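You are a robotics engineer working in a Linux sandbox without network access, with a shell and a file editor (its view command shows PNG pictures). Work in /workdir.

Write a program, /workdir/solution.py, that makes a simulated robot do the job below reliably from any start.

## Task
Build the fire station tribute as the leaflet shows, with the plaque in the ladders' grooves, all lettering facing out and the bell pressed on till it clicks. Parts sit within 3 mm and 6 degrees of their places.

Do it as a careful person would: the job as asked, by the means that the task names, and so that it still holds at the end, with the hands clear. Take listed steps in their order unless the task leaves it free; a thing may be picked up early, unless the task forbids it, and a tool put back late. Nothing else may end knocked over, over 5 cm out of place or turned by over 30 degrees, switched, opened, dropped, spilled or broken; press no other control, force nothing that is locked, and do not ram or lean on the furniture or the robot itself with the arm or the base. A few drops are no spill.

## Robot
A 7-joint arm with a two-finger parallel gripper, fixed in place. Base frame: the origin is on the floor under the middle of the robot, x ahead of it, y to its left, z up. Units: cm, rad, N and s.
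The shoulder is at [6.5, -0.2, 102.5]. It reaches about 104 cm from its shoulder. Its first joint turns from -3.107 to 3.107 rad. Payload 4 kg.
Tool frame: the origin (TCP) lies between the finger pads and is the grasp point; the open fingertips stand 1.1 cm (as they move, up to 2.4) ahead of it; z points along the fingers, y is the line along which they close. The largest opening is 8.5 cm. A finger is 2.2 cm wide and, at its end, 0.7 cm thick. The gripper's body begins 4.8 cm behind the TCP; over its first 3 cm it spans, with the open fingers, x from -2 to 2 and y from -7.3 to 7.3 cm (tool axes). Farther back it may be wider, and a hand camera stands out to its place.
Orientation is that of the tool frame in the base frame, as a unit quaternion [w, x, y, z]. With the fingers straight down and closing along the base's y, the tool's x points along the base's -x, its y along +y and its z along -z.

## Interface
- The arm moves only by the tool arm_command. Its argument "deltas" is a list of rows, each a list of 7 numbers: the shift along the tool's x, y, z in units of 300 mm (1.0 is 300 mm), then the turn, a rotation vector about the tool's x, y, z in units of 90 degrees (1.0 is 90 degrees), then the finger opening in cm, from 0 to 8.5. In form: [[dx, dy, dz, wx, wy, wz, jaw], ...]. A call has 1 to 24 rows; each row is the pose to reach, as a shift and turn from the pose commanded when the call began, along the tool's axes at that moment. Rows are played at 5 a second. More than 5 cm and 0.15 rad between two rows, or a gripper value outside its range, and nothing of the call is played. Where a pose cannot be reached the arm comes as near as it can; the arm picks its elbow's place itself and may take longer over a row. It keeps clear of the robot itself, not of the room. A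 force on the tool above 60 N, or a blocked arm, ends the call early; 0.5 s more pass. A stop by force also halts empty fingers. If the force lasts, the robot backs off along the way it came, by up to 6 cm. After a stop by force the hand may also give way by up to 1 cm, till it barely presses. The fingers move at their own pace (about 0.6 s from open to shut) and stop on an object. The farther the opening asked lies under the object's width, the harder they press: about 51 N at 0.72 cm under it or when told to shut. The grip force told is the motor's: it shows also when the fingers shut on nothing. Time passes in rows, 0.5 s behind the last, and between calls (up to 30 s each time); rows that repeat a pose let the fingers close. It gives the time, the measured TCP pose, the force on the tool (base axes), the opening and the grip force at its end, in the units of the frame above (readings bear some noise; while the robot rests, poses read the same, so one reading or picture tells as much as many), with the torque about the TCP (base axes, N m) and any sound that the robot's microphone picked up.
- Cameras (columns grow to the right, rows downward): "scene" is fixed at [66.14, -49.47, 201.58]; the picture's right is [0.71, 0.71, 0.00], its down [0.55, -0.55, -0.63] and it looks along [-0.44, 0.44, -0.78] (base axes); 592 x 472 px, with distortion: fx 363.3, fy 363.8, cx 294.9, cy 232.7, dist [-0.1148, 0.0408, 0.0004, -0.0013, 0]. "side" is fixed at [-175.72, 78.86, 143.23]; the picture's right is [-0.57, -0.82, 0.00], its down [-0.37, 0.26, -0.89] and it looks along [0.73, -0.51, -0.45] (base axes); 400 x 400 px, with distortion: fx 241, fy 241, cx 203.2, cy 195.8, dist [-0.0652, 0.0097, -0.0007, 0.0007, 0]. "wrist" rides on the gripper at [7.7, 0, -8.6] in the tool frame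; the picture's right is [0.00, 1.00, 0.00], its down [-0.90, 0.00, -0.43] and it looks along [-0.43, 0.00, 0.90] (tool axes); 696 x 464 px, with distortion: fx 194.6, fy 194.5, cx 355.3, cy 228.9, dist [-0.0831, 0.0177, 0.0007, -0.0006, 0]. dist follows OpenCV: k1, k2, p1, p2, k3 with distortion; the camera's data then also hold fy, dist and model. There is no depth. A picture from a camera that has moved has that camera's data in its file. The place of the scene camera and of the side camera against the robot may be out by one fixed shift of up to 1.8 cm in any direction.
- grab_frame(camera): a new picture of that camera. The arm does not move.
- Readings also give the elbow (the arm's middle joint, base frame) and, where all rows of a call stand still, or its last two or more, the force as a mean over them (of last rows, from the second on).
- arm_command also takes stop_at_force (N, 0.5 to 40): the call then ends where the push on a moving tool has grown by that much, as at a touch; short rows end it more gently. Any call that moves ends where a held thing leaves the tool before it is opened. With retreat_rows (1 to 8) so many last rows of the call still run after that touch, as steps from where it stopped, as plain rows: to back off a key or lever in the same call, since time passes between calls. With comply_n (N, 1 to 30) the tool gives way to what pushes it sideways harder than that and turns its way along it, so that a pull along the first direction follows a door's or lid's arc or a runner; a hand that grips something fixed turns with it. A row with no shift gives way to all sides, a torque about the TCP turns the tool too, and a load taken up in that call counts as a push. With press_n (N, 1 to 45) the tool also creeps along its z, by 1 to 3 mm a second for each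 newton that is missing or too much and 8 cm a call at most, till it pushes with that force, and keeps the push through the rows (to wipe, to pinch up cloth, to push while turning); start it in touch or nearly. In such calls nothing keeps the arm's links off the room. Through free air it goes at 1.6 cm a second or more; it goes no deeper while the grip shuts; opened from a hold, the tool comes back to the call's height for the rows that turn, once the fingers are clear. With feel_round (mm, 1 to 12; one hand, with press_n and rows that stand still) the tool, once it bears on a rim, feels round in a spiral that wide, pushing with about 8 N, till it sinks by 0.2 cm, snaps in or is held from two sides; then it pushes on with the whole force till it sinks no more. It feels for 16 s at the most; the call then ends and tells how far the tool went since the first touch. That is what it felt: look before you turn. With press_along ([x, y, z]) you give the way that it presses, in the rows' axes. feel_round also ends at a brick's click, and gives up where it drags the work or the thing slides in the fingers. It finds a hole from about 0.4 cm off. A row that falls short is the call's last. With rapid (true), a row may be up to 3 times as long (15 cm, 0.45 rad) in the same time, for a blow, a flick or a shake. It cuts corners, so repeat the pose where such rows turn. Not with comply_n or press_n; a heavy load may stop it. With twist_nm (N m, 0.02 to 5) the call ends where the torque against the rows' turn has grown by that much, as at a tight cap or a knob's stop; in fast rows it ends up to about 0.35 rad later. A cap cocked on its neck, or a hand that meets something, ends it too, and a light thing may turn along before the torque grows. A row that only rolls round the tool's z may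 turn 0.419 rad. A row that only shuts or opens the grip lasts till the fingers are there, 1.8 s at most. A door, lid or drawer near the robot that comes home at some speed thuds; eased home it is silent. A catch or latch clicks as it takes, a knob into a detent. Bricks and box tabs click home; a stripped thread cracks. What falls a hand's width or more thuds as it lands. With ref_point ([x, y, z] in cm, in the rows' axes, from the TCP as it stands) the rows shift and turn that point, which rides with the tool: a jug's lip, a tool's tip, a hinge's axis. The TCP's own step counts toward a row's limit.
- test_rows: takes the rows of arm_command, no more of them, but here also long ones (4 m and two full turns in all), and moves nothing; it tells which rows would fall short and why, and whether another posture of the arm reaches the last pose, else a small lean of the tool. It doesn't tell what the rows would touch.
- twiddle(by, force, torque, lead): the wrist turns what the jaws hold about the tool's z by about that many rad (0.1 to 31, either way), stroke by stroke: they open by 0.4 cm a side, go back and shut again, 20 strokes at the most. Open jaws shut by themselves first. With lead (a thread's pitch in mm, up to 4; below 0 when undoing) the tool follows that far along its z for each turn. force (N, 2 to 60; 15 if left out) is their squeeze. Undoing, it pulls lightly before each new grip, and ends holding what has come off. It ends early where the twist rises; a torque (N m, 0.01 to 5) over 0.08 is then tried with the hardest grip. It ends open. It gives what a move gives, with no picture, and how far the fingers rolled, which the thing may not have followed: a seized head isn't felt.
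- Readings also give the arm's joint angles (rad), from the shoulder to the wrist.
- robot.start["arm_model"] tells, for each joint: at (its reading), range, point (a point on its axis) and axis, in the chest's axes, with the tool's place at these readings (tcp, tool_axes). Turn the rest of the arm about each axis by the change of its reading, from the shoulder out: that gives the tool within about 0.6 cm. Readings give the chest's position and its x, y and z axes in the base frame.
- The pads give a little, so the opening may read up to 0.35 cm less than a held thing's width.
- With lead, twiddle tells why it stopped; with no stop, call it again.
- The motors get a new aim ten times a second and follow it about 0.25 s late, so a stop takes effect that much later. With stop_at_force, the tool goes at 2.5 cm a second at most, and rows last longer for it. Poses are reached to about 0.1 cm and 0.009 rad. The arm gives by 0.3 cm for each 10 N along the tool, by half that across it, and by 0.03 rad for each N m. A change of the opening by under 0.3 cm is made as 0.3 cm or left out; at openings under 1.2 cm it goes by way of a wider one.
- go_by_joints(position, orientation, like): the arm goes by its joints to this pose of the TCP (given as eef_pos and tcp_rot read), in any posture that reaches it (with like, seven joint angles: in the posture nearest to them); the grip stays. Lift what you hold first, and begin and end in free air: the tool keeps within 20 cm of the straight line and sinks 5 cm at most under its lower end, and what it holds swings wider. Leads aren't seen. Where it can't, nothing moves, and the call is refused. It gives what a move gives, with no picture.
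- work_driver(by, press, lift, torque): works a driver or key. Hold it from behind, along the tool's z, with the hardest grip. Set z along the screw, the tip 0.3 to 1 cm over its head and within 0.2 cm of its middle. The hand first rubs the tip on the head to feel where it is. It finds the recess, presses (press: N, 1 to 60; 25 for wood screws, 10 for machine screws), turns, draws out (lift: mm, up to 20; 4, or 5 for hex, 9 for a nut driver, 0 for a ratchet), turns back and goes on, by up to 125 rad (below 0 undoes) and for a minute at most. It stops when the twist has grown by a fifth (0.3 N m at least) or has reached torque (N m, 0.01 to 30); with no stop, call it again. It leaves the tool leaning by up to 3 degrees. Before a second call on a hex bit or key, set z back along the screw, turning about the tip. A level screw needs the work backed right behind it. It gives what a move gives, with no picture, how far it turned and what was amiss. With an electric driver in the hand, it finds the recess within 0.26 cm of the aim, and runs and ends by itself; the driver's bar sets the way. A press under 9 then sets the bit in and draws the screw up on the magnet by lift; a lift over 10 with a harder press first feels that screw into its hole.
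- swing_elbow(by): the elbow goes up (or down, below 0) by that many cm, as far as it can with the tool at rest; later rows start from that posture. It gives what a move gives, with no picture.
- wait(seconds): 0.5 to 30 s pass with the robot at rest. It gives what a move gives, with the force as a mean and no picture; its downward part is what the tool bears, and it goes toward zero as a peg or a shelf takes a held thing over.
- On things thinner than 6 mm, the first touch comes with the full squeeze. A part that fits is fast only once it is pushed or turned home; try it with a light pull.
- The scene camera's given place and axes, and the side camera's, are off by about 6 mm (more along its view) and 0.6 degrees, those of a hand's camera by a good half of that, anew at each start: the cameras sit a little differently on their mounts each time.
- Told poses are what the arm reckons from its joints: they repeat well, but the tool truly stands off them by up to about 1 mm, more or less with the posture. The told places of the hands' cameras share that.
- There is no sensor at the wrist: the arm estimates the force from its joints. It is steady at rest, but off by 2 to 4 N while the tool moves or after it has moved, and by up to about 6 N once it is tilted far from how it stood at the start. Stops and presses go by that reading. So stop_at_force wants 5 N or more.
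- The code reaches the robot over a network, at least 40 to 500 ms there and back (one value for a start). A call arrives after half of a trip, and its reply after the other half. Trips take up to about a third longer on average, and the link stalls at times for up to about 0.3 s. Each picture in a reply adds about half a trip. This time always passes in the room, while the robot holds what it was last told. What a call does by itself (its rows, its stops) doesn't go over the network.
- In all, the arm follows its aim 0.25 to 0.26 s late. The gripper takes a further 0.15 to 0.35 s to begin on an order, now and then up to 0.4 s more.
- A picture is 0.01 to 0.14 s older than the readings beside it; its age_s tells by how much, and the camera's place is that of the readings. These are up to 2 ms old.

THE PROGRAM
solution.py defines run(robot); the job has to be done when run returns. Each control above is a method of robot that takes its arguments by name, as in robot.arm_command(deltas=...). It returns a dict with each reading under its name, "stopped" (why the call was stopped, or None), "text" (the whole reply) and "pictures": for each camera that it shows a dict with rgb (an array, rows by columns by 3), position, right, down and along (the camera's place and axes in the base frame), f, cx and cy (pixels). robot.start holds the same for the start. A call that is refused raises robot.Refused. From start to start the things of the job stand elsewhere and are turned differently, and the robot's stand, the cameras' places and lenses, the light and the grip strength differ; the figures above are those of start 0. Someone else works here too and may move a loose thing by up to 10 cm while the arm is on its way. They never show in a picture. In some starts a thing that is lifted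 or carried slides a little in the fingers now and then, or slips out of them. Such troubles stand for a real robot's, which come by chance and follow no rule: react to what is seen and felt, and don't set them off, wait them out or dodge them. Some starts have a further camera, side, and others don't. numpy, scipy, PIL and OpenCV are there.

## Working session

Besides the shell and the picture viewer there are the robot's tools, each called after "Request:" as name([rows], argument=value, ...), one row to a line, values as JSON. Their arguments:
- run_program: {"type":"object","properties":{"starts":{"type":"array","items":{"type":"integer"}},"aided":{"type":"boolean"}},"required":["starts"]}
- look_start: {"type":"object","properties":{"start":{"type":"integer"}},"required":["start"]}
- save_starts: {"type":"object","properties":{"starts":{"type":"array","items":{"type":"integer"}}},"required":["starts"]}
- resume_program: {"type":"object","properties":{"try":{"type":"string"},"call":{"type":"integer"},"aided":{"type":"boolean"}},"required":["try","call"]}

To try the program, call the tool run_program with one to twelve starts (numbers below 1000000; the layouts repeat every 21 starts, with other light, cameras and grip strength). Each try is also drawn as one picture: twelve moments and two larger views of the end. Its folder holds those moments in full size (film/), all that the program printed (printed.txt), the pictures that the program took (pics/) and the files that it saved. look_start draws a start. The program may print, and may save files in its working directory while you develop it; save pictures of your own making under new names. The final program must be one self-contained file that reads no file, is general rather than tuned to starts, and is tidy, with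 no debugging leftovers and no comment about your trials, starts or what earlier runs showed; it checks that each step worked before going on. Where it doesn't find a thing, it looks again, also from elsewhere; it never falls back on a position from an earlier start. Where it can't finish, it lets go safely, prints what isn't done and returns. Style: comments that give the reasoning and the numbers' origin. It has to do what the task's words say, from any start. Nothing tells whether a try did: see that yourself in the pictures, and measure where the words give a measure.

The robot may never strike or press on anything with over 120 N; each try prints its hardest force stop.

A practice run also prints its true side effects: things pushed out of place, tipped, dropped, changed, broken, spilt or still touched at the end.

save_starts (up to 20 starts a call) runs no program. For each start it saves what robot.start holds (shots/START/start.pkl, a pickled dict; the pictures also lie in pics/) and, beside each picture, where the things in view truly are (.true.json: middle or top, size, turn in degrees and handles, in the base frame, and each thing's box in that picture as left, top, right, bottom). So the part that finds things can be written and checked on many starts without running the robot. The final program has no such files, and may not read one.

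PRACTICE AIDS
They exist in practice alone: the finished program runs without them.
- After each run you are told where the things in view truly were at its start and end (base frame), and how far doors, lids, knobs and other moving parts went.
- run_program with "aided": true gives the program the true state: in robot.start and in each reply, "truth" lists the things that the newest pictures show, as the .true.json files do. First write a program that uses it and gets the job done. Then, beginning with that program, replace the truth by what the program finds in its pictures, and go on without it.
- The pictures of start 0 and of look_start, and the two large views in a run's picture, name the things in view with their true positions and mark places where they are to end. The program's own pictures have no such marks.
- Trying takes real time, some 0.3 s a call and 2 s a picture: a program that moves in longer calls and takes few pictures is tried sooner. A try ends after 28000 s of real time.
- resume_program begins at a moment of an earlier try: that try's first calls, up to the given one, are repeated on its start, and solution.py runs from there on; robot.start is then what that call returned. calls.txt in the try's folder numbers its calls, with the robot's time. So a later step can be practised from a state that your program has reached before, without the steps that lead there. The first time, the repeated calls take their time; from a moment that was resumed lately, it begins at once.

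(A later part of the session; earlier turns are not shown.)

```bash
cd /workdir && cat src/c_parts.py src/d_hand.py src/e_arm.py
```

```text
# ---------------------------------------------------------------------------------------------
# The kit.  Sizes were measured by fitting these shapes to close pictures of the parts.  A part's
# origin is the middle of its underside; x runs along it, and its lettering faces -y.  The
# base's frame has its origin on the board under the base's middle, and -y is the front.
# ---------------------------------------------------------------------------------------------

TWO = [(-1.2, -1.7), (1.2, -1.7), (1.2, -1.0), (-0.4, -1.0), (-0.4, -0.75), (1.2, 0.12),
       (1.2, 1.2), (0.7, 1.7), (-0.7, 1.7), (-1.2, 1.2), (-1.2, 0.6), (-0.46, 0.6),
       (-0.46, 1.0), (0.48, 1.0), (0.48, 0.5), (-1.2, -0.33)]
FOUR = [(0.05, -1.7), (0.8, -1.7), (0.8, -1.0), (1.25, -1.0), (1.25, -0.3), (0.8, -0.3),
        (0.8, 1.7), (-0.15, 1.7), (-1.25, -0.3), (-1.25, -1.0), (0.05, -1.0)]
FOUR_EYE = [(-0.5, -0.3), (0.05, -0.3), (0.05, 0.8)]

PLATE = box(5, 0.5, 0, 3)
PLAQUE = box(6.1, 0.4, 0, 7.4)
BEAM = box(11.2, 1.8, 0, 1.4) + lathe([(0.25, 1.4), (0.25, 2.0)], 8)
BELL = lathe([(1.4, 0), (1.33, 0.25), (1.06, 0.6), (0.94, 1.0), (0.92, 1.5), (0.86, 2.0),
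              (0.68, 2.3), (0.28, 2.62), (0.28, 2.75)])
BARREL = lathe([(1.3, 0), (1.3, 0.85), (0.87, 0.97), (0.87, 3.92), (1.22, 3.92), (1.22, 4.04),
                (0.87, 4.15), (0.69, 4.75), (0.25, 5.05), (0.25, 5.5)])
NOZZLE = lathe([(0.3, 0.87), (0.3, 1.02), (0.45, 1.02), (0.45, 1.4), (0.13, 1.62)], 8)
NOZZLES = sum((NOZZLE.at(shift(z=2.82) @ rot_z(a) @ rot_x(90)) for a in (0, 120, 240)), Shape())
HYDRANT = BARREL + NOZZLES
CAPS = np.array([p for p in NOZZLES.skin(0.25) if norm(p[:2]) > 1.1])
# A ladder is a solid foot, two rails and seven rungs; the rail on its +x side has the groove.
GROOVED = [(0.4, -0.5), (1.1, -0.5), (1.1, -0.3), (0.76, -0.3), (0.76, 0.3), (1.1, 0.3),
           (1.1, 0.5), (0.4, 0.5)]
LADDER = sum((box(1.11, 0.3, z - 0.12, z + 0.12, x=-0.155) for z in np.arange(2.4, 8.5)),
             box(2.2, 1, 0, 1.4) + box(0.39, 1, 1.4, 9.6, x=-0.905) + prism(GROOVED, 1.4, 9.6))

TIER = 3.0                                      # the height of the base's upper face
BASE = prism(polygon(10, 6), 0, 1.2) + prism(polygon(8, 6), 1.2, TIER)
POCKETS = sum([rim(rectangle(5.145, 0.66, y=-7.57), 1.2).at(rot_z(a)) for a in (-60, 0, 60)]
              + [rim(rectangle(2.27, 1.08, x, 1.6), TIER) for x in (-3.9, 3.9)],
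              rim(polygon(1.567, 6) + (-5.2, -1.8), TIER))
TABLE = -0.9                                    # its height, counted from the board's face
BOARD = box(76, 33, -5, 0)                      # the base stands 4 cm behind its middle


def holder(length, width, height):
    """A wooden stand; its part stands on the board, in a slot that leaves 5 mm walls."""
    return box(length, width, 0, height) + rim(rectangle(length - 1, width - 1), height)


def turns(step):
    return [rot_z(angle) for angle in range(0, 360, step)]


class Grip:
    """Two opposite faces to hold a part by.

    In the grip's frame the fingers close along y.  The pads can bear on the patch (x from, x to,
    z from, z to).  The fingers are aimed at one of the (x, z) spots, best at the first, and their
    tips go past it by deepest at most.
    """

    def __init__(self, frame, width, patch, spots, cost=0.0, deepest=1.2):
        self.frame, self.width, self.cost, self.deepest = frame, width, cost, deepest
        x, z = np.meshgrid(np.linspace(*patch[:2], 15), np.linspace(*patch[2:], 31))
        self.patch = apply(self.frame, np.c_[x.ravel(), np.zeros(x.size), z.ravel()])
        self.area = (patch[1] - patch[0]) * (patch[3] - patch[2])
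        self.aims = [self.frame @ shift(x, 0, z) for x, z in spots]


class Part:
    """One part: its look, its place in the tribute, and what is known of it now.

    home is its seated pose in the base's frame and depth how far it goes down into its seat.
    twins are the turns that leave it the same, and rests the turns on which it lies firmly.
    Let go on the board with a lean of up to slant degrees, it falls upright by itself.
    """

    def __init__(self, name, shape, colour, home, depth, grips, twins=(SAME,), rests=(SAME,),
                 slant=0, stand=None, lettered=False):
        self.name, self.shape, self.colour, self.stand = name, shape, colour, stand
        self.sign = "red" if colour == "red" else "not red"     # tells it from the base and board
        self.home, self.depth, self.grips, self.slant = home, depth, grips, slant
        self.twins, self.rests, self.lettered = list(twins), list(rests), lettered
        low, high = shape.corners.min(0), shape.corners.max(0)
        self.middle, self.size = (low + high) / 2, high - low
        self.corners = box(*self.size[:2], low[2], high[2], *self.middle[:2]).corners
        self.core = 0.75 * shape.skin(0.5) + 0.25 * self.middle
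        self.pose = self.stand_pose = None
        self.last = None                        # its pose before it went missing
        self.face = None                        # its lettering, as first seen
        self.fallen = False                     # whether it may lie on any side
        self.confirmed = False                  # whether it has been seen in its place
        self.picks = 0
        self.shunned = []                       # the tool poses of failed picks
        self.absent = []                        # where it was expected, but wasn't
        self.lock = None                        # the part that goes on top and holds it in

    def lose(self):
        self.last, self.pose, self.confirmed = self.pose, None, False

    def miss(self):
        self.absent.append(self.centre)
        self.lose()

    @property
    def locked(self):
        return self.lock is not None and self.lock.confirmed

    @property
    def centre(self):
        return apply(self.pose, self.middle)

    def turned(self, turn):
        """The turn, made about the part's middle."""
        return shift(*self.middle) @ turn @ shift(*-self.middle)

    def apart(self, a, b):
        """How far its corners lie apart in two poses, at most, twins counting as the same."""
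        corners = apply(inv(a) @ b, self.corners)
        return min(norm(apply(twin, self.corners) - corners).max() for twin in self.twins)


PLATE_STAND, LADDER_STAND = holder(6.17, 1.67, 0.65), holder(3.33, 2.15, 1.2)
PLAQUE_STAND = holder(7.3, 1.52, 1.35)


def kit():
    """The parts in the order of the leaflet's steps, with the places that it shows.

    The last spots and grips of a part are only needed after a fall.
    """
    across, flatwise, flat = rot_z(90), shift(z=0.7) @ rot_x(90), [rot_x(90), rot_x(-90)]
    # The upper tier is 4 mm behind a plate's slot, so the pads hold it by their very edges.
    by_ends = Grip(across, 5, (-0.25, 0.25, 0, 3),
                   [(0, 2.3), (-0.85, 2.3), (0.85, 2.3), (-1.05, 2.3), (0, 1.5), (0, 0.7)])
    plates = [Part(f"{colour} name plate", PLATE, colour, rot_z(side) @ shift(0, -7.57, 0.5), 0.7,
                   [by_ends, Grip(SAME, 0.5, (-2.5, 2.5, 0, 3), [(0, 2.6)], 1.5)],
                   rests=[SAME, *flat], stand=PLATE_STAND, lettered=True)
              for colour, side in (("black", -60), ("gold", 0), ("white", 60))]
    by_faces = Grip(flatwise, 1.4, (-1.1, 1.1, -1.6, 1.6), [(0, 0)], 0.5)
    sides = [SAME, *flat, rot_y(90), rot_y(-90), rot_x(180)]
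    two = Part("digit 2", prism(TWO, 0, 1.4), "gold", shift(-1.61, -4.2, 2.6), 0.4,
               [Grip(SAME, 3.4, (-0.7, 0.7, 0, 1.4), [(0, 1.05), (0, 0.35)]),
                Grip(across, 2.4, (-1.35, 0.85, 0, 1.4), [(-0.25, 1.05), (-0.25, 0.35)], 0.5),
                by_faces], rests=sides, slant=45)
    four = Part("digit 4", prism(FOUR, 0, 1.4) + rim(FOUR_EYE, 1.4), "gold",
                shift(1.63, -4.2, 2.6), 0.4,
                [Grip(SAME, 3.4, (0.05, 0.8, 0, 1.4), [(0.42, 1.05), (0.42, 0.35)]),
                 Grip(across, 2.5, (-1, -0.3, 0, 1.4), [(-0.65, 1.05), (-0.65, 0.35)], 0.5),
                 by_faces], rests=sides, slant=45)
    hydrant = Part("hydrant", HYDRANT, "gold", shift(-5.2, -1.8, 2.4), 0.6,
                   [Grip(rot_z(turn), 2.44, (-0.3, 0.3, 3.8, 4.1), [(0, 3.95)], deepest=0.5)
                    for turn in range(0, 180, 15)], turns(120), slant=12)
    ladders = [Part(f"{side} ladder", LADDER, "grey", shift(x, 1.6, 1.6) @ rot_z(turn), 1.4,
                    [Grip(SAME, 1, (-1.1, 1.1, 0, 9.6), [(0, 8.8), (0, 7.2), (0, 5.8), (0, 0.8)]),
                     Grip(across, 2.2, (-0.5, 0.5, 0, 9.6),
                          [(0, 8.8), (0, 7.2), (0, 5.8), (0, 0.8)], 0.4)],
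                    rests=[SAME, *flat], stand=LADDER_STAND)
               for side, x, turn in (("left", -3.9, 0), ("right", 3.9, 180))]
    plaque = Part("plaque", PLAQUE, "black", shift(0, 1.6, TIER), 8.2,
                  [Grip(SAME, 0.4, (-3, 3, 0, 7.4), [(0, 6.4), (0, 5), (0, 3.8)]),
                   Grip(across, 6.1, (-0.2, 0.2, 0, 7.4), [(0, 6.4), (0, 5), (0, 2.4), (0, 1)], 1)],
                  rests=flat, stand=PLAQUE_STAND, lettered=True)
    beam = Part("beam", BEAM, "red", shift(0, 1.6, 10.6), 0.6,
                [Grip(SAME, 1.8, (-5.6, 5.6, 0, 1.4), [(0, 1), (-2.2, 1), (2.2, 1)]),
                 Grip(flatwise, 1.4, (-5.6, 5.6, -0.9, 0.9), [(-2.2, 0), (2.2, 0)], 0.5)],
                turns(180), [SAME, *flat], slant=45)
    bell = Part("bell", BELL, "gold", shift(0, 1.6, 12.0), 0.6,
                [Grip(rot_z(turn), 1.86, (-0.3, 0.3, 1, 1.8),
                      [(0, 1.4)] + [(0, 2), (-0.5, 1.9), (0.5, 1.9)] * (turn == 0), deepest=0.5)
                 for turn in range(0, 180, 15)], turns(15), slant=30)
    for part, lock in zip([*ladders, plaque, beam], [plaque, plaque, beam, bell]):
        part.lock = lock
    return [*plates, two, four, hydrant, *ladders, plaque, beam, bell]


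# ---------------------------------------------------------------------------------------------
# The gripper, in the tool frame: from its description and its outline in the hand camera
# ---------------------------------------------------------------------------------------------

OPEN = 8.5


def tip_ahead(gap):
    """The fingers swing on 5.75 cm links, so their tips come forward as they close."""
    return np.sqrt(5.75 ** 2 - (gap / 2 - 0.57) ** 2) - 3.3


def slab(outline, half):
    """A convex (y, z) outline, drawn out along x."""
    outline = np.array(outline, float)
    return prism(outline[ConvexHull(outline).vertices], -half, half).at(rot_z(90) @ rot_x(90))


@lru_cache(None)
def pads(gap):
    y, tip = gap / 2, tip_ahead(gap)
    pad = slab([(y, tip), (y + 0.7, tip), (y + 0.7, tip - 3.75), (y, tip - 3.75)], 1.1)
    return pad + pad.at(rot_z(180))


@lru_cache(None)
def links(gap):
    y, tip = gap / 2, tip_ahead(gap)
    finger = (slab([(y + 0.7, tip - 1.5), (y + 1.3, tip - 2), (y + 3.15, tip - 4.9),
                    (y + 2.9, tip - 5.6), (y + 0.2, tip - 4.9), (y + 0.2, tip - 3.8)], 1.35)
              + slab([(y + 0.2, tip - 4.2), (y + 1.3, tip - 4.2), (1.9, -8), (0.7, -8)], 1.95)
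              + slab([(y + 2, tip - 5), (y + 3.15, tip - 5), (6.9, -8.5), (3, -8.5)], 1.35))
    return finger + finger.at(rot_z(180)) + box(4, 4.4, -8, -4.8) + box(7.5, 5, -8.5, -7.8)


# What lies behind the fingers: the wrist, and a generous box round the camera and its bracket.
WRIST = lathe([(5, -34), (5, -8.5)], 10) + box(9, 11, -14, -7.3, x=6)


@lru_cache(None)
def hand_points(gap, then=None):
    """Points on the hand, and for each how far a thing could reach in between it and the next.

    With a second opening, they cover all that the fingers pass on their way to it.
    """
    gaps = np.linspace(gap, then, 2 + int(abs(then - gap) / 1.5)) if then not in (None, gap) else [gap]
    skins = [WRIST.skin(1.5), np.concatenate([links(g).skin(0.6) for g in gaps]),
             np.concatenate([pads(g).skin(0.25) for g in gaps])]
    return np.concatenate(skins), np.repeat([0.7, 0.25, 0], [len(skin) for skin in skins])


# ---------------------------------------------------------------------------------------------
# The arm
# ---------------------------------------------------------------------------------------------

SHOULDER = np.array([6.0, 0.0, 102.5])
UPPER_ARM, FOREARM, HAND = 42.2, 31.5, 31.0     # from the joint places in the arm's model
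HALF_STEP = np.array([0.07] * 3 + [0.33] * 3)    # poses are reached to 0.1 cm and 0.009 rad
DOWN = rot_x(180)                               # fingers down, camera on the +x side


def upright(x, y, z, yaw):
    return shift(x, y, z) @ rot_z(yaw) @ DOWN


def bearing(pose):
    """The direction in which the wrist lies from the shoulder."""
    return heading(apply(pose, [0, 0, -HAND]) - SHOULDER)


def unfold(pose):
    """A tool pose as (x, y, z, lean about x, lean about y, roll).

    The roll is counted from the arm's own direction, as the last joint counts it, so a straight
    line between two such rows never passes that joint's stop.
    """
    axis = np.cross(-UP, pose[:3, 2])
    lean = unit(axis) * np.degrees(np.arctan2(norm(axis), -pose[2, 2]))
    roll = wrap(heading((spin(-lean) @ pose)[:3, 0]) - bearing(pose))
    return np.r_[pose[:3, 3], lean[:2], roll]


def fold(row):
    pose = shift(*row[:3]) @ spin([row[3], row[4], 0])
    return pose @ rot_z(row[5] + bearing(pose @ DOWN)) @ DOWN


def within_reach(pose, spare=1.0):
    """Whether the arm, with its elbow up, can take this pose with its joints off their stops.

    Plans keep something spare, so that the corrections made on the spot stay within reach.
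    """
    wrist = apply(pose, [0, 0, -HAND]) - SHOULDER
    span = norm(wrist)
    if not 27 + spare < span < UPPER_ARM + FOREARM - 0.1 - 0.35 * spare:
        return False
    dip = np.arccos((span ** 2 + FOREARM ** 2 - UPPER_ARM ** 2) / (2 * span * FOREARM))
    along = wrist / span
    forearm = (np.cos(dip) * along - np.sin(dip) * unit(UP - along * along[2])) @ pose[:3, :3]
    # The sixth joint stops at 117 degrees and the seventh at 175.
    bend = np.degrees(np.arccos(forearm[2]))
    roll, last = unfold(pose)[5], heading(forearm)
    if bend > 115 - 3 * spare:
        return False
    # Pointing outwards, the hand bends through the forearm's line and the wrist needn't wind.
    outwards = abs(wrap(heading(pose[:3, 2]) - heading(wrist))) < 60 - 15 * min(spare, 1)
    if outwards and abs(roll) < 90 - 15 * spare:
        return True
    return (bend > 15 + 5 * spare and abs(last - roll) < 110 - 10 * spare
            and max(abs(roll), abs(last)) < 170 - 8 * spare)


def drawn_in(pose):
    """The nearest pose within reach, found by moving in or out and by leaning less; or None."""
    row, inward = unfold(pose), unit(SHOULDER[:2] - pose[:2, 3])
    changes = sorted(product(np.arange(-12, 30, 0.75), (1, 0.7, 0.4, 0)),
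                     key=lambda change: abs(change[0]) + 8 * (1 - change[1]))
    options = (fold(np.r_[row[:2] + pull * inward, row[2], share * row[3:5], row[5]])
               for pull, share in changes)
    return next(filter(within_reach, options), None)


def distance(a, b):
    """How far two poses are apart: (cm, degrees)."""
    step = pose_step(inv(a) @ b)
    return norm(step[:3]), norm(step[3:])


def between(a, b, stride=4.0, turn=7.0):
    """Poses from behind a up to b, with no step over the stride or the turn."""
    first, last = unfold(a), unfold(b)
    count = max(1, int(np.ceil(distance(a, b)[0] / stride)))
    while True:
        poses = [fold(first + (last - first) * k / count) for k in range(count + 1)]
        widest = max(distance(p, q)[1] for p, q in zip(poses, poses[1:]))
        if widest <= turn:
            return poses[1:]
        count = max(count + 1, int(count * widest / turn))


class Dropped(Exception):
    """The part has left the fingers."""


class Arm:
    """The robot's calls, in absolute poses.  span is the opening on a held part, else None."""

    def __init__(self, robot):
        self.robot = robot
        self.jaw, self.span, self.clicks = OPEN, None, 0
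        self.fix = np.eye(4)
        self.note(robot.start)
        self.aim = self.pose

    def note(self, reply):
        w, x, y, z = reply["tcp_rot"]
        self.pose = self.fix @ shift(*reply["eef_pos"]) @ spin(
            Rotation.from_quat([x, y, z, w]).as_rotvec(degrees=True))
        self.gap = reply["finger_gap"]
        self.force = np.array(reply["force"], float)
        self.joints = np.degrees(reply["joint angles"])
        self.stopped = reply.get("stopped")
        self.clicks += any(word in str(reply.get("heard")) for word in ("snap", "click"))

    def picture(self):
        """A hand picture.  Its camera pose is finer than the readings, which are tied to it."""
        view = View(self.robot.grab_frame(camera="wrist")["pictures"]["wrist"])
        change = view.tool @ inv(self.pose)
        self.fix, self.pose, self.aim = change @ self.fix, view.tool, change @ self.aim
        view.gap = round(min(max(self.gap, 0), OPEN), 1)
        view.fingers = apply(view.tool, (pads(view.gap) + links(view.gap)).triangles)
        return view

    def play(self, poses, loaded=False, **options):
        """One call.  Rows count from the pose last commanded, which the robot doesn't tell."""
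        back = inv(self.aim)
        rows = [[*(pose_step(back @ pose) / ([30] * 3 + [90] * 3)), self.jaw] for pose in poses]
        self.note(self.robot.arm_command(deltas=np.array(rows).tolist(), **options))
        self.aim = poses[-1]
        error = pose_step(inv(self.aim) @ self.pose)
        short = not loaded and (norm(error[:3]) > 1 or norm(error[3:]) > 4)
        if self.stopped or short or "press_n" in options:
            self.aim = self.pose
        elif not loaded:
            # A free tool ends within half a motor step of the command; any more is our error.
            self.aim = self.aim @ step_pose(error - np.clip(error, -HALF_STEP, HALF_STEP))
        if self.span is not None and (self.gap < max(0.5 * self.span, self.span - 0.7)
                                      or "left the tool" in str(self.stopped)):
            self.span = None
            raise Dropped
        return not self.stopped and not short

    def move(self, *goals, stride=4.0, **options):
        """Goes through the poses; False if one is None, or the arm was stopped or fell short."""
        if any(goal is None for goal in goals):
            return False
        poses = []
        for goal in goals:
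            # The arm follows a row late; a repeated row keeps it from cutting the corner.
            poses += between(poses[-1] if poses else self.aim, goal, stride) + [goal]
        calls = np.array_split(poses + [goals[-1]], 1 + len(poses) // 22)
        return all(self.play([*call, call[-1]], **options) for call in calls)

    def square_up(self, height):
        """Takes the plain posture, elbow up and wrist unwound, that within_reach is made for."""
        self.move(shift(z=max(0, height - self.aim[2, 3])) @ self.aim)
        facing = bearing(self.pose)
        for radius, turn, rise in product((45, 38, 52), (0, 25, -25), (0, 8)):
            spot = apply(rot_z(facing + turn), [radius, 0, 0]) + SHOULDER
            goal = upright(*spot[:2], height + rise, facing + turn)
            try:
                self.note(self.robot.go_by_joints(
                    position=goal[:3, 3].tolist(),
                    orientation=np.roll(Rotation.from_matrix(goal[:3, :3]).as_quat(), 1).tolist(),
                    like=np.radians([facing + turn, 15, 0, 85, 0, 80, 0]).tolist()))
            except self.robot.Refused:
                continue
            self.aim = self.pose
            if np.abs(self.joints[[2, 4]]).max() < 45:
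                return True
        return False

    def grip(self, jaw):
        self.jaw = float(np.clip(jaw, 0, OPEN))
        self.play([self.aim] * 3)
```

```bash
cd /workdir && cat src/f_base.py src/g_find.py; cat rec.py sab.py goon.py lg.sh
```

```text
# ---------------------------------------------------------------------------------------------
# Finding the base, and calibrating the hand camera on it
# ---------------------------------------------------------------------------------------------

def spot_base(view):
    """A red hexagon on blue, ranged by its known size: (score, pose up to sixths of a turn)."""
    red, green, blue = cv2.GaussianBlur(view.rgb, (0, 0), 0.7).transpose(2, 0, 1)
    mask = (red > 1.7 * np.maximum(green, blue)) & (red > 40)
    best = 0.0, None
    for contour in cv2.findContours(mask.astype(np.uint8), cv2.RETR_EXTERNAL,
                                    cv2.CHAIN_APPROX_NONE)[0]:
        rays = view.rays(contour[:, 0])
        if cv2.contourArea(contour) < 120 or rays[:, 2].max() > -0.1:
            continue
        outline = cv2.convexHull((rays[:, :2] / -rays[:, 2:]).astype(np.float32))
        sums = cv2.moments(outline)
        middle = np.array([sums["m10"], sums["m01"]]) / sums["m00"]
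        # The hexagon covers 260 square cm, and its outline lies about 1 cm over the board.
        drop = np.sqrt(265 / sums["m00"])
        spokes = (rays[:, :2] / -rays[:, 2:] - middle) * drop
        sixth = (norm(spokes) ** 8 * np.exp(6j * np.arctan2(spokes[:, 1], spokes[:, 0]))).sum()
        pose = (shift(*view.eye + np.r_[middle * drop, -drop - 1])
                @ rot_z(np.degrees(np.angle(sixth)) / 6))
        ring = view.project(apply(pose, np.c_[polygon(13, 36), np.zeros(36)]))
        colours = view.sample(ring[None])[0]
        on_blue = np.mean((colours[:, 2] > 1.1 * colours[:, 0]) & view.inside(ring))
        score = on_blue * min(1, 11 / norm(spokes).max()) ** 3
        if norm(pose[:3, 3] - SHOULDER) < 100 and pose[2, 3] > 50 and score > best[0]:
            best = score, pose
    return best


def look_pose(point, height, roll=0, lean=0):
    """A tool pose at that height over the point, with the camera above the point."""
    yaw = heading(point - SHOULDER) + roll
    return drawn_in(shift(*point) @ rot_z(yaw) @ shift(-6, 0, height) @ rot_y(lean) @ DOWN)


def find_base(arm, spots, level):
    """The base's rough pose, or None; the hand looks at the spots, and round them, from that level."""
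    spots = spots + [apply(rot_z(bearing(arm.pose) + turn), [55, 0, level - 35])
                     for turn in (0, 35, -35, 70, -70)]
    for spot in spots:
        for _ in range(3):
            arm.move(look_pose(spot, max(level - spot[2], 24)))
            view = arm.picture()
            score, pose = spot_base(view)
            if score < 0.3:
                break
            spot = pose[:3, 3]
            pose, met = fit([view], BASE, pose, [1, 1, 2, 0, 0, 8], (8, 5, 3, 2, 1))
            # The outline repeats every 60 degrees; the pockets tell which side is the front.
            sides = sorted((fit([view], POCKETS, pose @ rot_z(turn), [0.1] * 3 + [0, 0, 0.5],
                                (1.5, 1), apply(pose, BASE.triangles))[1], turn)
                           for turn in range(0, 360, 60))
            if met > 0.3 and sides[-1][0] > 1.2 * sides[-2][0]:
                return pose @ rot_z(sides[-1][1])
            spot = spot + np.random.default_rng(len(spots)).uniform(-4, 4, 3) * [1, 1, 0]
    return None


def calibration_views(arm, base):
    """Pictures of the base from all round: turning tells the camera's mounting from the base's
    place, and leaning and the fingers' outline tell its height."""
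    views, outward = [], heading(base[:3, 3] - SHOULDER)
    for roll, lean, height, jaw in ((0, 0, 15, 8.5), (-140, 0, 9, 8.5), (-70, 20, 9, 3.0),
                                    (0, -25, 9, 3.0), (70, 20, 9, 0.0), (140, 0, 9, 8.5)):
        arm.jaw = jaw
        level = shift(*base[:3, 3] + height * UP) @ rot_z(outward + roll) @ shift(-1.5)
        options = [level @ rot_y(share * lean) @ DOWN for share in (1, 0.6, 0.3)]
        arm.move(next(filter(within_reach, options), drawn_in(level @ DOWN)))
        views.append(arm.picture())
    return views


def calibrate(views, base):
    """The camera's offset from its told pose, the base's pose, and the share of edges met."""
    def poses_of(x):
        offset = inv(step_pose(x[:6]))
        moves = [view.told @ offset @ inv(view.told) for view in views]
        return ([move @ base @ step_pose(x[6:]) for move in moves]
                + [move @ view.tool for move, view in zip(moves, views)])

    sightings = ([(view, BASE + POCKETS) for view in views]
                 + [(view, pads(view.gap)) for view in views])
    # The description allows the camera about 4 mm and 0.4 degrees; the board lies level.
    x, met = adjust(sightings, poses_of, [0.4] * 6 + [1, 1, 2, 0.02, 0.02, 3],
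                    (12, 8, 5, 3, 2, 1, 1))
    return step_pose(x[:6]), base @ step_pose(x[6:]), met


# ---------------------------------------------------------------------------------------------
# Finding parts.  Where all views agree that the board is covered, something stands; poses that
# fill that hull are guessed, and the pictures' edges decide between the guesses.
# ---------------------------------------------------------------------------------------------

CELL, PROBES = 0.2, 150
LAYERS = {"any": 1, "gold": 2, "red": 3, "black": 4, "white": 5, "not red": 6, "grey": 7}
ANY_SIDE = [rot_x(a) for a in (0, 90, 180, 270)] + [rot_y(90), rot_y(-90)]


def ramp(values, low, high):
    return np.clip((values - low) / (high - low), 0, 1)


def classify(view, board):
    """Layers of the picture: seen at all (not the hand), not bare ground, and each colour.

    Colours are log ratios against the board in the same picture, which cancels exposure and
    colour cast.  On that scale the grey table is 0.3 warm, and a shadow up to 0.8 dark.
    """
    height, width = view.rgb.shape[:2]
    hand = np.zeros((height, width), np.uint8)
    for triangle in np.clip(view.project(view.fingers), -2000, 2000):
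        cv2.fillConvexPoly(hand, np.round(triangle).astype(np.int32), 1)
    hand[int(0.8 * height):] = 1
    seen = cv2.dilate(hand, np.ones((5, 5), np.uint8)) == 0
    rays = view.rays(np.mgrid[:height, :width][::-1].reshape(2, -1).T) @ board[:3, :3]
    eye = apply(inv(board), view.eye)
    ground = (eye + rays * eye[2] / np.maximum(-rays[:, 2:], 1e-3)).reshape(height, width, 3)
    on_board = (np.abs(ground[..., :2]) < BOARD.corners.max(0)[:2] - 0.3).all(2)
    red, green, blue = np.log(cv2.GaussianBlur(view.rgb, (0, 0), 0.6) + 8).transpose(2, 0, 1)
    tones = np.array([red - blue, green - (red + blue) / 2, (red + green + blue) / 3])
    samples = tones[:, on_board & seen] if (on_board & seen).sum() > 500 else tones[:, seen]
    bare = samples[:, samples[0] < np.percentile(samples[0], 20) + 0.15]
    warm, green, light = tones - np.median(bare, 1)[:, None, None]
    vivid = ramp(warm, 0.35, 0.55)
    # Shade makes the board bluer, while a black part with a sheen is as dark but not so.
    off_blue = ramp(warm + 0.2 * np.maximum(-light, 0), 0.11, 0.24)
    covered = np.maximum.reduce([np.where(on_board, off_blue, ramp(warm, 0.4, 0.6)),
                                 ramp(-light, 0.6, 1.0), ramp(light, 0.25, 0.45),
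                                 ramp(view.rgb.min(2), 215, 240)])
    reddish = vivid * ramp(-green, 0.06, 0.2)
    layers = [np.ones_like(warm), covered, vivid * ramp(green, -0.06, 0.03), reddish,
              (1 - vivid) * ramp(-light, 0.4, 0.8),
              (1 - ramp(warm, 0.5, 0.7)) * ramp(light, -0.4, 0) * ramp(warm, 0.05, 0.2),
              covered * (1 - reddish), ramp(warm, 0.1, 0.25) * ramp(-warm, -0.9, -0.6)]
    return [(layer * seen).astype(np.float32) for layer in layers]


def votes(views, points, colours):
    """For a 2-D array of points, the share of views that show each colour there, and how many
    views see the point.  Near views count more."""
    total, count = 0, 0
    for view in views:
        pixels = view.project(points).astype(np.float32)
        shares = np.array([cv2.remap(view.layers[i], pixels, None, cv2.INTER_LINEAR)
                           for i in [0] + [LAYERS[colour] for colour in colours]])
        total, count = total + shares / norm(points - view.eye), count + shares[0]
    return total[1:] / (total[0] + 1e-4), count


@lru_cache(None)
def probes(shape):
    """So many points on the shape, followed by some that lie about 5 mm outside it."""
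    random = np.random.default_rng(0)
    cloud = random.uniform(shape.corners.min(0) - 0.7, shape.corners.max(0) + 0.7, (4000, 3))
    return np.r_[np.resize(random.permutation(shape.skin(0.3)), (PROBES, 3)),
                 cloud[np.abs(shape.outside(cloud) - 0.55) < 0.2][:120]]


class Ground:
    """A height map round a spot, in the board's frame, and the hull that views carve over it."""

    def __init__(self, views, board, things, spot, half, height):
        self.board, self.low = board, np.r_[np.asarray(spot) - half, -1.0]
        x, y, z = (np.arange(a, b, CELL) for a, b in zip(self.low, np.r_[np.add(spot, half), height]))
        self.floor = np.full((len(x), len(y)), TABLE, np.float32)
        self.occupied = np.zeros(self.floor.shape, bool)
        for shape, pose in [(BOARD, board), *things]:
            for block in shape.blocks:
                block = apply(inv(board) @ pose, block)
                outline = cv2.convexHull(((block - self.low)[:, 1::-1] / CELL).astype(np.float32))
                top = np.full_like(self.floor, -9)
                cv2.fillConvexPoly(top, np.round(outline).astype(np.int32), block[:, 2].max())
                self.occupied |= (top > self.floor) & (shape not in (BOARD, BASE))
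                self.floor = np.maximum(self.floor, top)
        self.views, self.cells = views, np.stack(np.meshgrid(x, y, z, indexing="ij"), -1)
        self.hulls = {}

    def carve(self, cells, colour):
        points = apply(self.board, cells.reshape(len(cells), -1, 3))
        (covered, tinted), count = votes(self.views, points, ["any", colour])
        hull = covered ** 3 * ramp(tinted, 0.1, 0.6) * ramp(count, 1, 2)
        return hull.reshape(cells.shape[:-1])

    def footprints(self, on_board):
        """Unexplained patches on the board or else beside it, each as the (x, y) of its cells."""
        cells = self.cells[:, :, 0].copy()
        cells[..., 2] = np.maximum(self.floor, -0.5) + 0.35
        (covered, not_red), count = votes(self.views, apply(self.board, cells), ["any", "not red"])
        # The hull is a little wider than a known thing, so its surroundings are left out too.
        steps = cv2.morphologyEx(np.maximum(self.floor, 0), cv2.MORPH_GRADIENT, np.ones((5, 5)))
        mask = ((np.where(self.floor < 0.3, covered, not_red) > 0.55) & (count > 1.5)
                & ((self.floor > -0.5) == on_board) & (steps < 0.3) & ~self.occupied)
        for operation in (cv2.MORPH_CLOSE, cv2.MORPH_OPEN):
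            mask = cv2.morphologyEx(mask.astype(np.uint8), operation, np.ones((3, 3), np.uint8))
        count, labels = cv2.connectedComponents(mask)
        # What runs out of the map is the floor beyond the table, or the leaflet.
        border = np.r_[labels[0], labels[-1], labels[:, 0], labels[:, -1]]
        patches = [cells[labels == label][:, :2] for label in range(1, count) if label not in border]
        return [patch for patch in patches if len(patch) * CELL ** 2 > 1.5]

    def cell(self, points):
        index = np.clip((points - self.low) / CELL + 0.5, 0, np.array(self.cells.shape[:3]) - 1)
        return tuple(np.moveaxis(index.astype(int), -1, 0))

    def filled(self, part, points):
        """How well placed probes suit the hull: those on the part lie in it, the others don't."""
        if part.sign not in self.hulls:
            over_floor = self.cells[..., 2] > self.floor[..., None]
            self.hulls[part.sign] = self.carve(self.cells, part.sign) * over_floor
        cell = self.cell(points)
        values, shown = self.hulls[part.sign][cell], points[..., 2] > self.floor[cell[:2]] - CELL
        return (values[..., :PROBES].sum(-1) / np.maximum(shown[..., :PROBES].sum(-1), 10)
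                - 0.6 * values[..., PROBES:].mean(-1))

    def score(self, part, pose):
        return self.filled(part, apply(inv(self.board) @ pose, probes(part.shape)))

    def guesses(self, part, shape, spots, rests, lean, count):
        """The distinct poses that best fill the hull, as (score, pose): a random search.

        Each lies on one of its rests over one of the spots, leaning by that many degrees at most,
        and is let down till it touches the floor.
        """
        random = np.random.default_rng(0)
        middle = (shape.corners.min(0) + shape.corners.max(0)) / 2
        points = (probes(shape) - middle).astype(np.float32)

        def rate(rows):
            turn = (Rotation.from_rotvec(np.radians(rows[:, 2:5] * [1, 1, 0]))
                    * Rotation.from_rotvec(np.radians(rows[:, 2:5] * [0, 0, 1]))).as_matrix()
            poses = np.tile(np.eye(4, dtype=np.float32), (len(rows), 1, 1))
            poses[:, :3, :3] = turn @ np.array(rests)[rows[:, 5].astype(int), :3, :3]
            poses[:, :2, 3] = rows[:, :2]
            placed = points @ poses[:, :3, :3].transpose(0, 2, 1) + poses[:, None, :3, 3]
            on_part = placed[:, :PROBES]
            poses[:, 2, 3] = (self.floor[self.cell(on_part)[:2]] - on_part[..., 2]).max(1)
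            placed[..., 2] += poses[:, 2, 3:]
            return self.filled(part, placed), self.board @ poses @ shift(*-middle)

        size = int(1500 * len(rests) * (1 + lean / 10))
        rows = np.c_[random.choice(spots, size), random.uniform(-lean, lean, (size, 2)),
                     random.uniform(0, 360, size), random.integers(len(rests), size=size)]
        for spread in (1, 0.5, 0):
            score, poses = map(np.concatenate, zip(*map(rate, np.array_split(rows, 6))))
            kept = []
            for i in np.argsort(-score)[:40 * count]:
                if len(kept) < count and all(part.apart(poses[i], poses[k]) > 1 for k in kept):
                    kept.append(i)
            if spread:
                noise = random.normal(size=(100, 1, 6)) * [0.3, 0.3, lean / 6, lean / 6, 8, 0]
                rows = np.r_[rows[kept], (rows[kept] + spread * noise).reshape(-1, 6)]
        return [(score[i], poses[i]) for i in kept]


def tint(views, points, colour, blockers):
    """The share of the points that show the colour, and in how many views' worth they were seen."""
    total = np.zeros(2)
    for view in views:
        shown = points[~hidden(view.eye, points, blockers)]
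        if len(shown):
            shares, seen = votes([view], shown[None], [colour])
            total += (shares[0] * seen).sum(), seen.sum()
    return total[0] / (total[1] + 1e-6), total[1] / len(points)


def caps_aligned(views, pose, blockers):
    """The hydrant's pose, turned to where its silver caps are: its edges hardly tell that."""
    blockers = np.r_[blockers, apply(pose, BARREL.triangles)]
    return max((pose @ rot_z(turn) for turn in range(-60, 60, 3)),
               key=lambda option: tint(views, apply(option, CAPS), "grey", blockers)[0])


def lettering(views, part, pose, blockers):
    """The part's -y face, flattened and evened out, from the view that shows it best; or None."""
    x, z = np.meshgrid(np.linspace(-0.42, 0.42, 48), np.linspace(0.26, 0.74, 24))
    points = apply(pose, np.stack([x, np.full_like(x, -0.5), z], -1) * part.size)
    best, face = 0.2, None
    for view in views:
        pixels = view.project(points)
        shown = view.sample(pixels, view.layers[0]) > 0.5
        shown &= ~hidden(view.eye, points.reshape(-1, 3), blockers).reshape(x.shape)
        worth = unit(points[12, 24] - view.eye) @ pose[:3, 1] * shown.mean() ** 2
        if worth > best:
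            grey = np.log(np.maximum(view.sample(pixels).mean(2), 0) + 20)
            grey[~shown] = np.median(grey[shown])
            best, face = worth, cv2.GaussianBlur(grey, (0, 0), 0.8) - cv2.blur(grey, (13, 1))
    return face


def slid(view, part, pose):
    """The pose of a part that stands between the open fingers, anywhere along their pads."""
    along = unit(np.cross(view.tool[:3, 1], UP))
    # Edges that run across the pads are few, but they alone show such a shift, so they count again.
    shape = part.shape
    crossing = np.abs(unit(shape.edges[:, 1] - shape.edges[:, 0]) @ pose[:3, :3].T @ along) < 0.7
    crossing &= np.abs(shape.edges[:, 1, 2] - shape.edges[:, 0, 2]) < 0.1
    across, results = Shape(shape.faces, shape.edges[crossing], shape.crease[crossing]), []
    for way in np.linspace(-1.5, 1.5, 13):
        option, met = fit([view], shape, shift(*way * along) @ pose, [0.12, 0.12, 0, 0, 0, 3], (2, 1, 1))
        results.append((met + fit([view], across, option, [0] * 6, (1,))[1] - 0.06 * abs(way), option))
    return max(results, key=lambda result: result[0])[1]


def best_views(views, point, count):
    """The nearest views that show the point."""
    shown = [view for view in views if votes([view], point[None, None], [])[1][0, 0] > 0.5]
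    return sorted(shown, key=lambda view: norm(view.eye - point))[:count]


# ---- development only: records the calls, and logs against the truth ----
import pickle, time, traceback
np.set_printoptions(precision=2, suppress=True, linewidth=200)
LOG, CALLS, STATE, TRUTH, MARKS = [], [], {}, {}, []
KEYS = dict(zip([p.name for p in kit()], ['black name', 'gold name', 'white name', 'two', 'four', 'hydrant', 'ladder', 'ladder', 'finished', 'beam', 'bell']))


def true_of(part, near):
    c = [t for t in TRUTH.get('now', []) if KEYS[part.name] in t['name']]
    return min(c, key=lambda t: norm(np.array(t['centre']) - near)) if c else None


def trace(tag, part, view=None, worker=None, **k):
    if worker is not None:
        STATE['w'] = worker
    w = STATE.get('w')
    text = f"{len(CALLS):4d} {part.name[:12] if part else '':13s}{tag:8s}"
    pose = k.pop('pose', None)
    if 'held' in k:
        pose = view.tool @ k.pop('held')
    if w is not None:
        b = w.bench
        MARKS.append(dict(n=len(CALLS), tag=tag, part=part and part.name, pose=pose, base=b.base, board=b.board, leaflet=b.leaflet, offset=w.offset,
                          grasp=w.grasp, aim=w.arm.aim, parts=[(p.pose, p.stand_pose, p.face, p.fallen) for p in b.parts]))
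    if pose is not None:
        c = apply(pose, part.middle); t = true_of(part, c)
        if t: text += f" err{c - t['centre']} yaw{wrap(heading(pose[:3, 0]) - t['yaw']):.0f} tilt{t['tilt']}"
    text += ' ' + ' '.join(f'{a}={round(float(b), 2) if isinstance(b, (float, np.floating)) else b}' for a, b in k.items())
    LOG.append(text)
    if STATE.get('echo'): print(text, flush=True)


class Recorder:
    def __init__(self, robot):
        self.robot, self.Refused, self.start = robot, robot.Refused, robot.start
        CALLS.append(('start', {}, self.pack(robot.start)))

    def pack(self, o, pictures=True):
        o = dict(o)
        if 'truth' in o:
            tr = o['truth']; tr = tr['things'] if isinstance(tr, dict) else tr
            if tr: TRUTH['now'] = tr
        if not STATE.get('keep'):
            o['pictures'] = {c: dict(p, rgb=cv2.imencode('.png', p['rgb'])[1]) for c, p in (o.get('pictures') or {}).items() if pictures}
        return o

    def __getattr__(self, name):
        def call(**k):
            o = getattr(self.robot, name)(**k)
            CALLS.append((name, k, self.pack(o, name == 'grab_frame') if not STATE.get('keep') else (self.pack(o), None)[1]))
            if o.get('heard') or o.get('stopped') and k.get('stop_at_force') != 6:
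                trace('event', None, heard=o.get('heard'), stopped=(o.get('stopped') or '')[:70], guard=k.get('stop_at_force'))
            return o
        return call


real_run = run


def run(robot):
    t = time.process_time()
    try:
        real_run(Recorder(robot))
    except Exception as e:
        LOG.append(traceback.format_exc()); print(repr(e))
    open('log.txt', 'w').write('\n'.join(LOG) + '\n')
    pickle.dump(CALLS, open('calls.pkl', 'wb'))
    pickle.dump(MARKS, open('marks.pkl', 'wb'))
    print('cpu', round(time.process_time() - t), {tag: sum(m['tag'] == tag for m in MARKS) for tag in ('STUCK', 'lost', 'dropped', 'gauge', 'feel', 'missed', 'noroute', 'doubt', 'moved', 'square', 'clear', 'plan') if any(m['tag'] == tag for m in MARKS)})


# ---- development only: makes trouble on purpose ----
def sabotage(mode, only=None, seed=0):
    done, box_ = set(), {}

    def dice(self):
        if 'rng' not in box_:
            box_['rng'] = rng = np.random.default_rng([seed, int(abs(self.offset[:3, 3]).sum() * 1e6)])
            box_['only'] = list(rng.permutation([p.name for p in kit()])[:only]) if isinstance(only, int) else only
        return box_['rng'], box_['only']
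    take, travel = Worker.take, Worker.travel

    def bad_take(self, hold, depth):
        part = hold.part; rng, only = dice(self)
        if mode == 'slide' and part.name not in done and (only is None or part.name in only):
            # grips the part off its intended hold, and believes the intended one
            done.add(part.name)
            e = rng.uniform([-.3, .1, -6], [.3, .25 if part.size[2] < 3 or part.shape is HYDRANT else .7, 6])
            real = part.pose
            part.pose = real @ hold.frame @ shift(e[0], 0, 1.5 - e[1]) @ rot_y(e[2]) @ shift(z=-1.5) @ inv(hold.frame)
            trace('sabotage', part, e=e)
        return take(self, hold, depth)

    def bad_travel(self, goal, jaw=None, feeling=True):
        part = self.held; rng, only = dice(self)
        if mode == 'drop' and part and part.name not in done and (only is None or part.name in only):
            done.add(part.name)
            g = round(self.arm.gap, 1); c = route(self.bench, self.arm.aim, goal, g, g, (part, self.grasp))
            share = min(1, rng.uniform(.1, 1.2))
            self.arm.move(c[0], fold(unfold(c[0]) * (1 - share) + unfold(c[-2]) * share))
            trace('sabotage', part, share=share, z=self.arm.pose[2, 3])
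            self.arm.grip(self.arm.gap + 1.5)
        return travel(self, goal, jaw, feeling)

    def bad_play(self, poses, loaded=False, **k):
        opened = self.span is not None and self.jaw > 0
        r = play(self, poses, loaded, **k)
        if opened:
            self.span = None; self.grip(0); raise Dropped
        return r
    play = Arm.play
    Worker.take, Worker.travel, Arm.play = bad_take, bad_travel, bad_play


_locate, _advance, _done, SKIP = Worker.locate, Worker.advance, Worker.done, set()


def guarded(f):
    def g(self, part, *a):
        if part.name in SKIP: return
        try:
            f(self, part, *a)
        except Stuck as e:
            trace('STUCK', part, why=str(e)); SKIP.add(part.name)
            self.withdraw(); self.held = None
            if part.pose is None: part.pose = shift(z=-30) @ self.bench.home(part)
    return g


Worker.locate, Worker.advance = guarded(_locate), guarded(_advance)
Worker.done = lambda self, part: part.name in SKIP or _done(self, part)
#!/bin/bash
# lg.sh run [from-regex] [exclude] : compact log, without the routine lines
grep -v '^ *File\|^    [a-z~^ -]' runs/$1*/log.txt | sed -n "/${2:-start}/,\$p" | grep -v -e letters -e anchor -e ' press ' -e ' eased ' -e 'done=True' -e 'match .*merit=0\.[0-6]' -e 'examine.*met=0\.[5-9]' ${3:+-e "$3"} | sed 's/  */ /g; s/\[ /[/g; s/ name p\w*//; s/np.int64//g; s/-0\.\([] ]\)/0\1/g; s/0\.\([] ]\)/0\1/g; s/\([^0-9]\)0\./\1./g' | cut -c1-${W:-140}
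```

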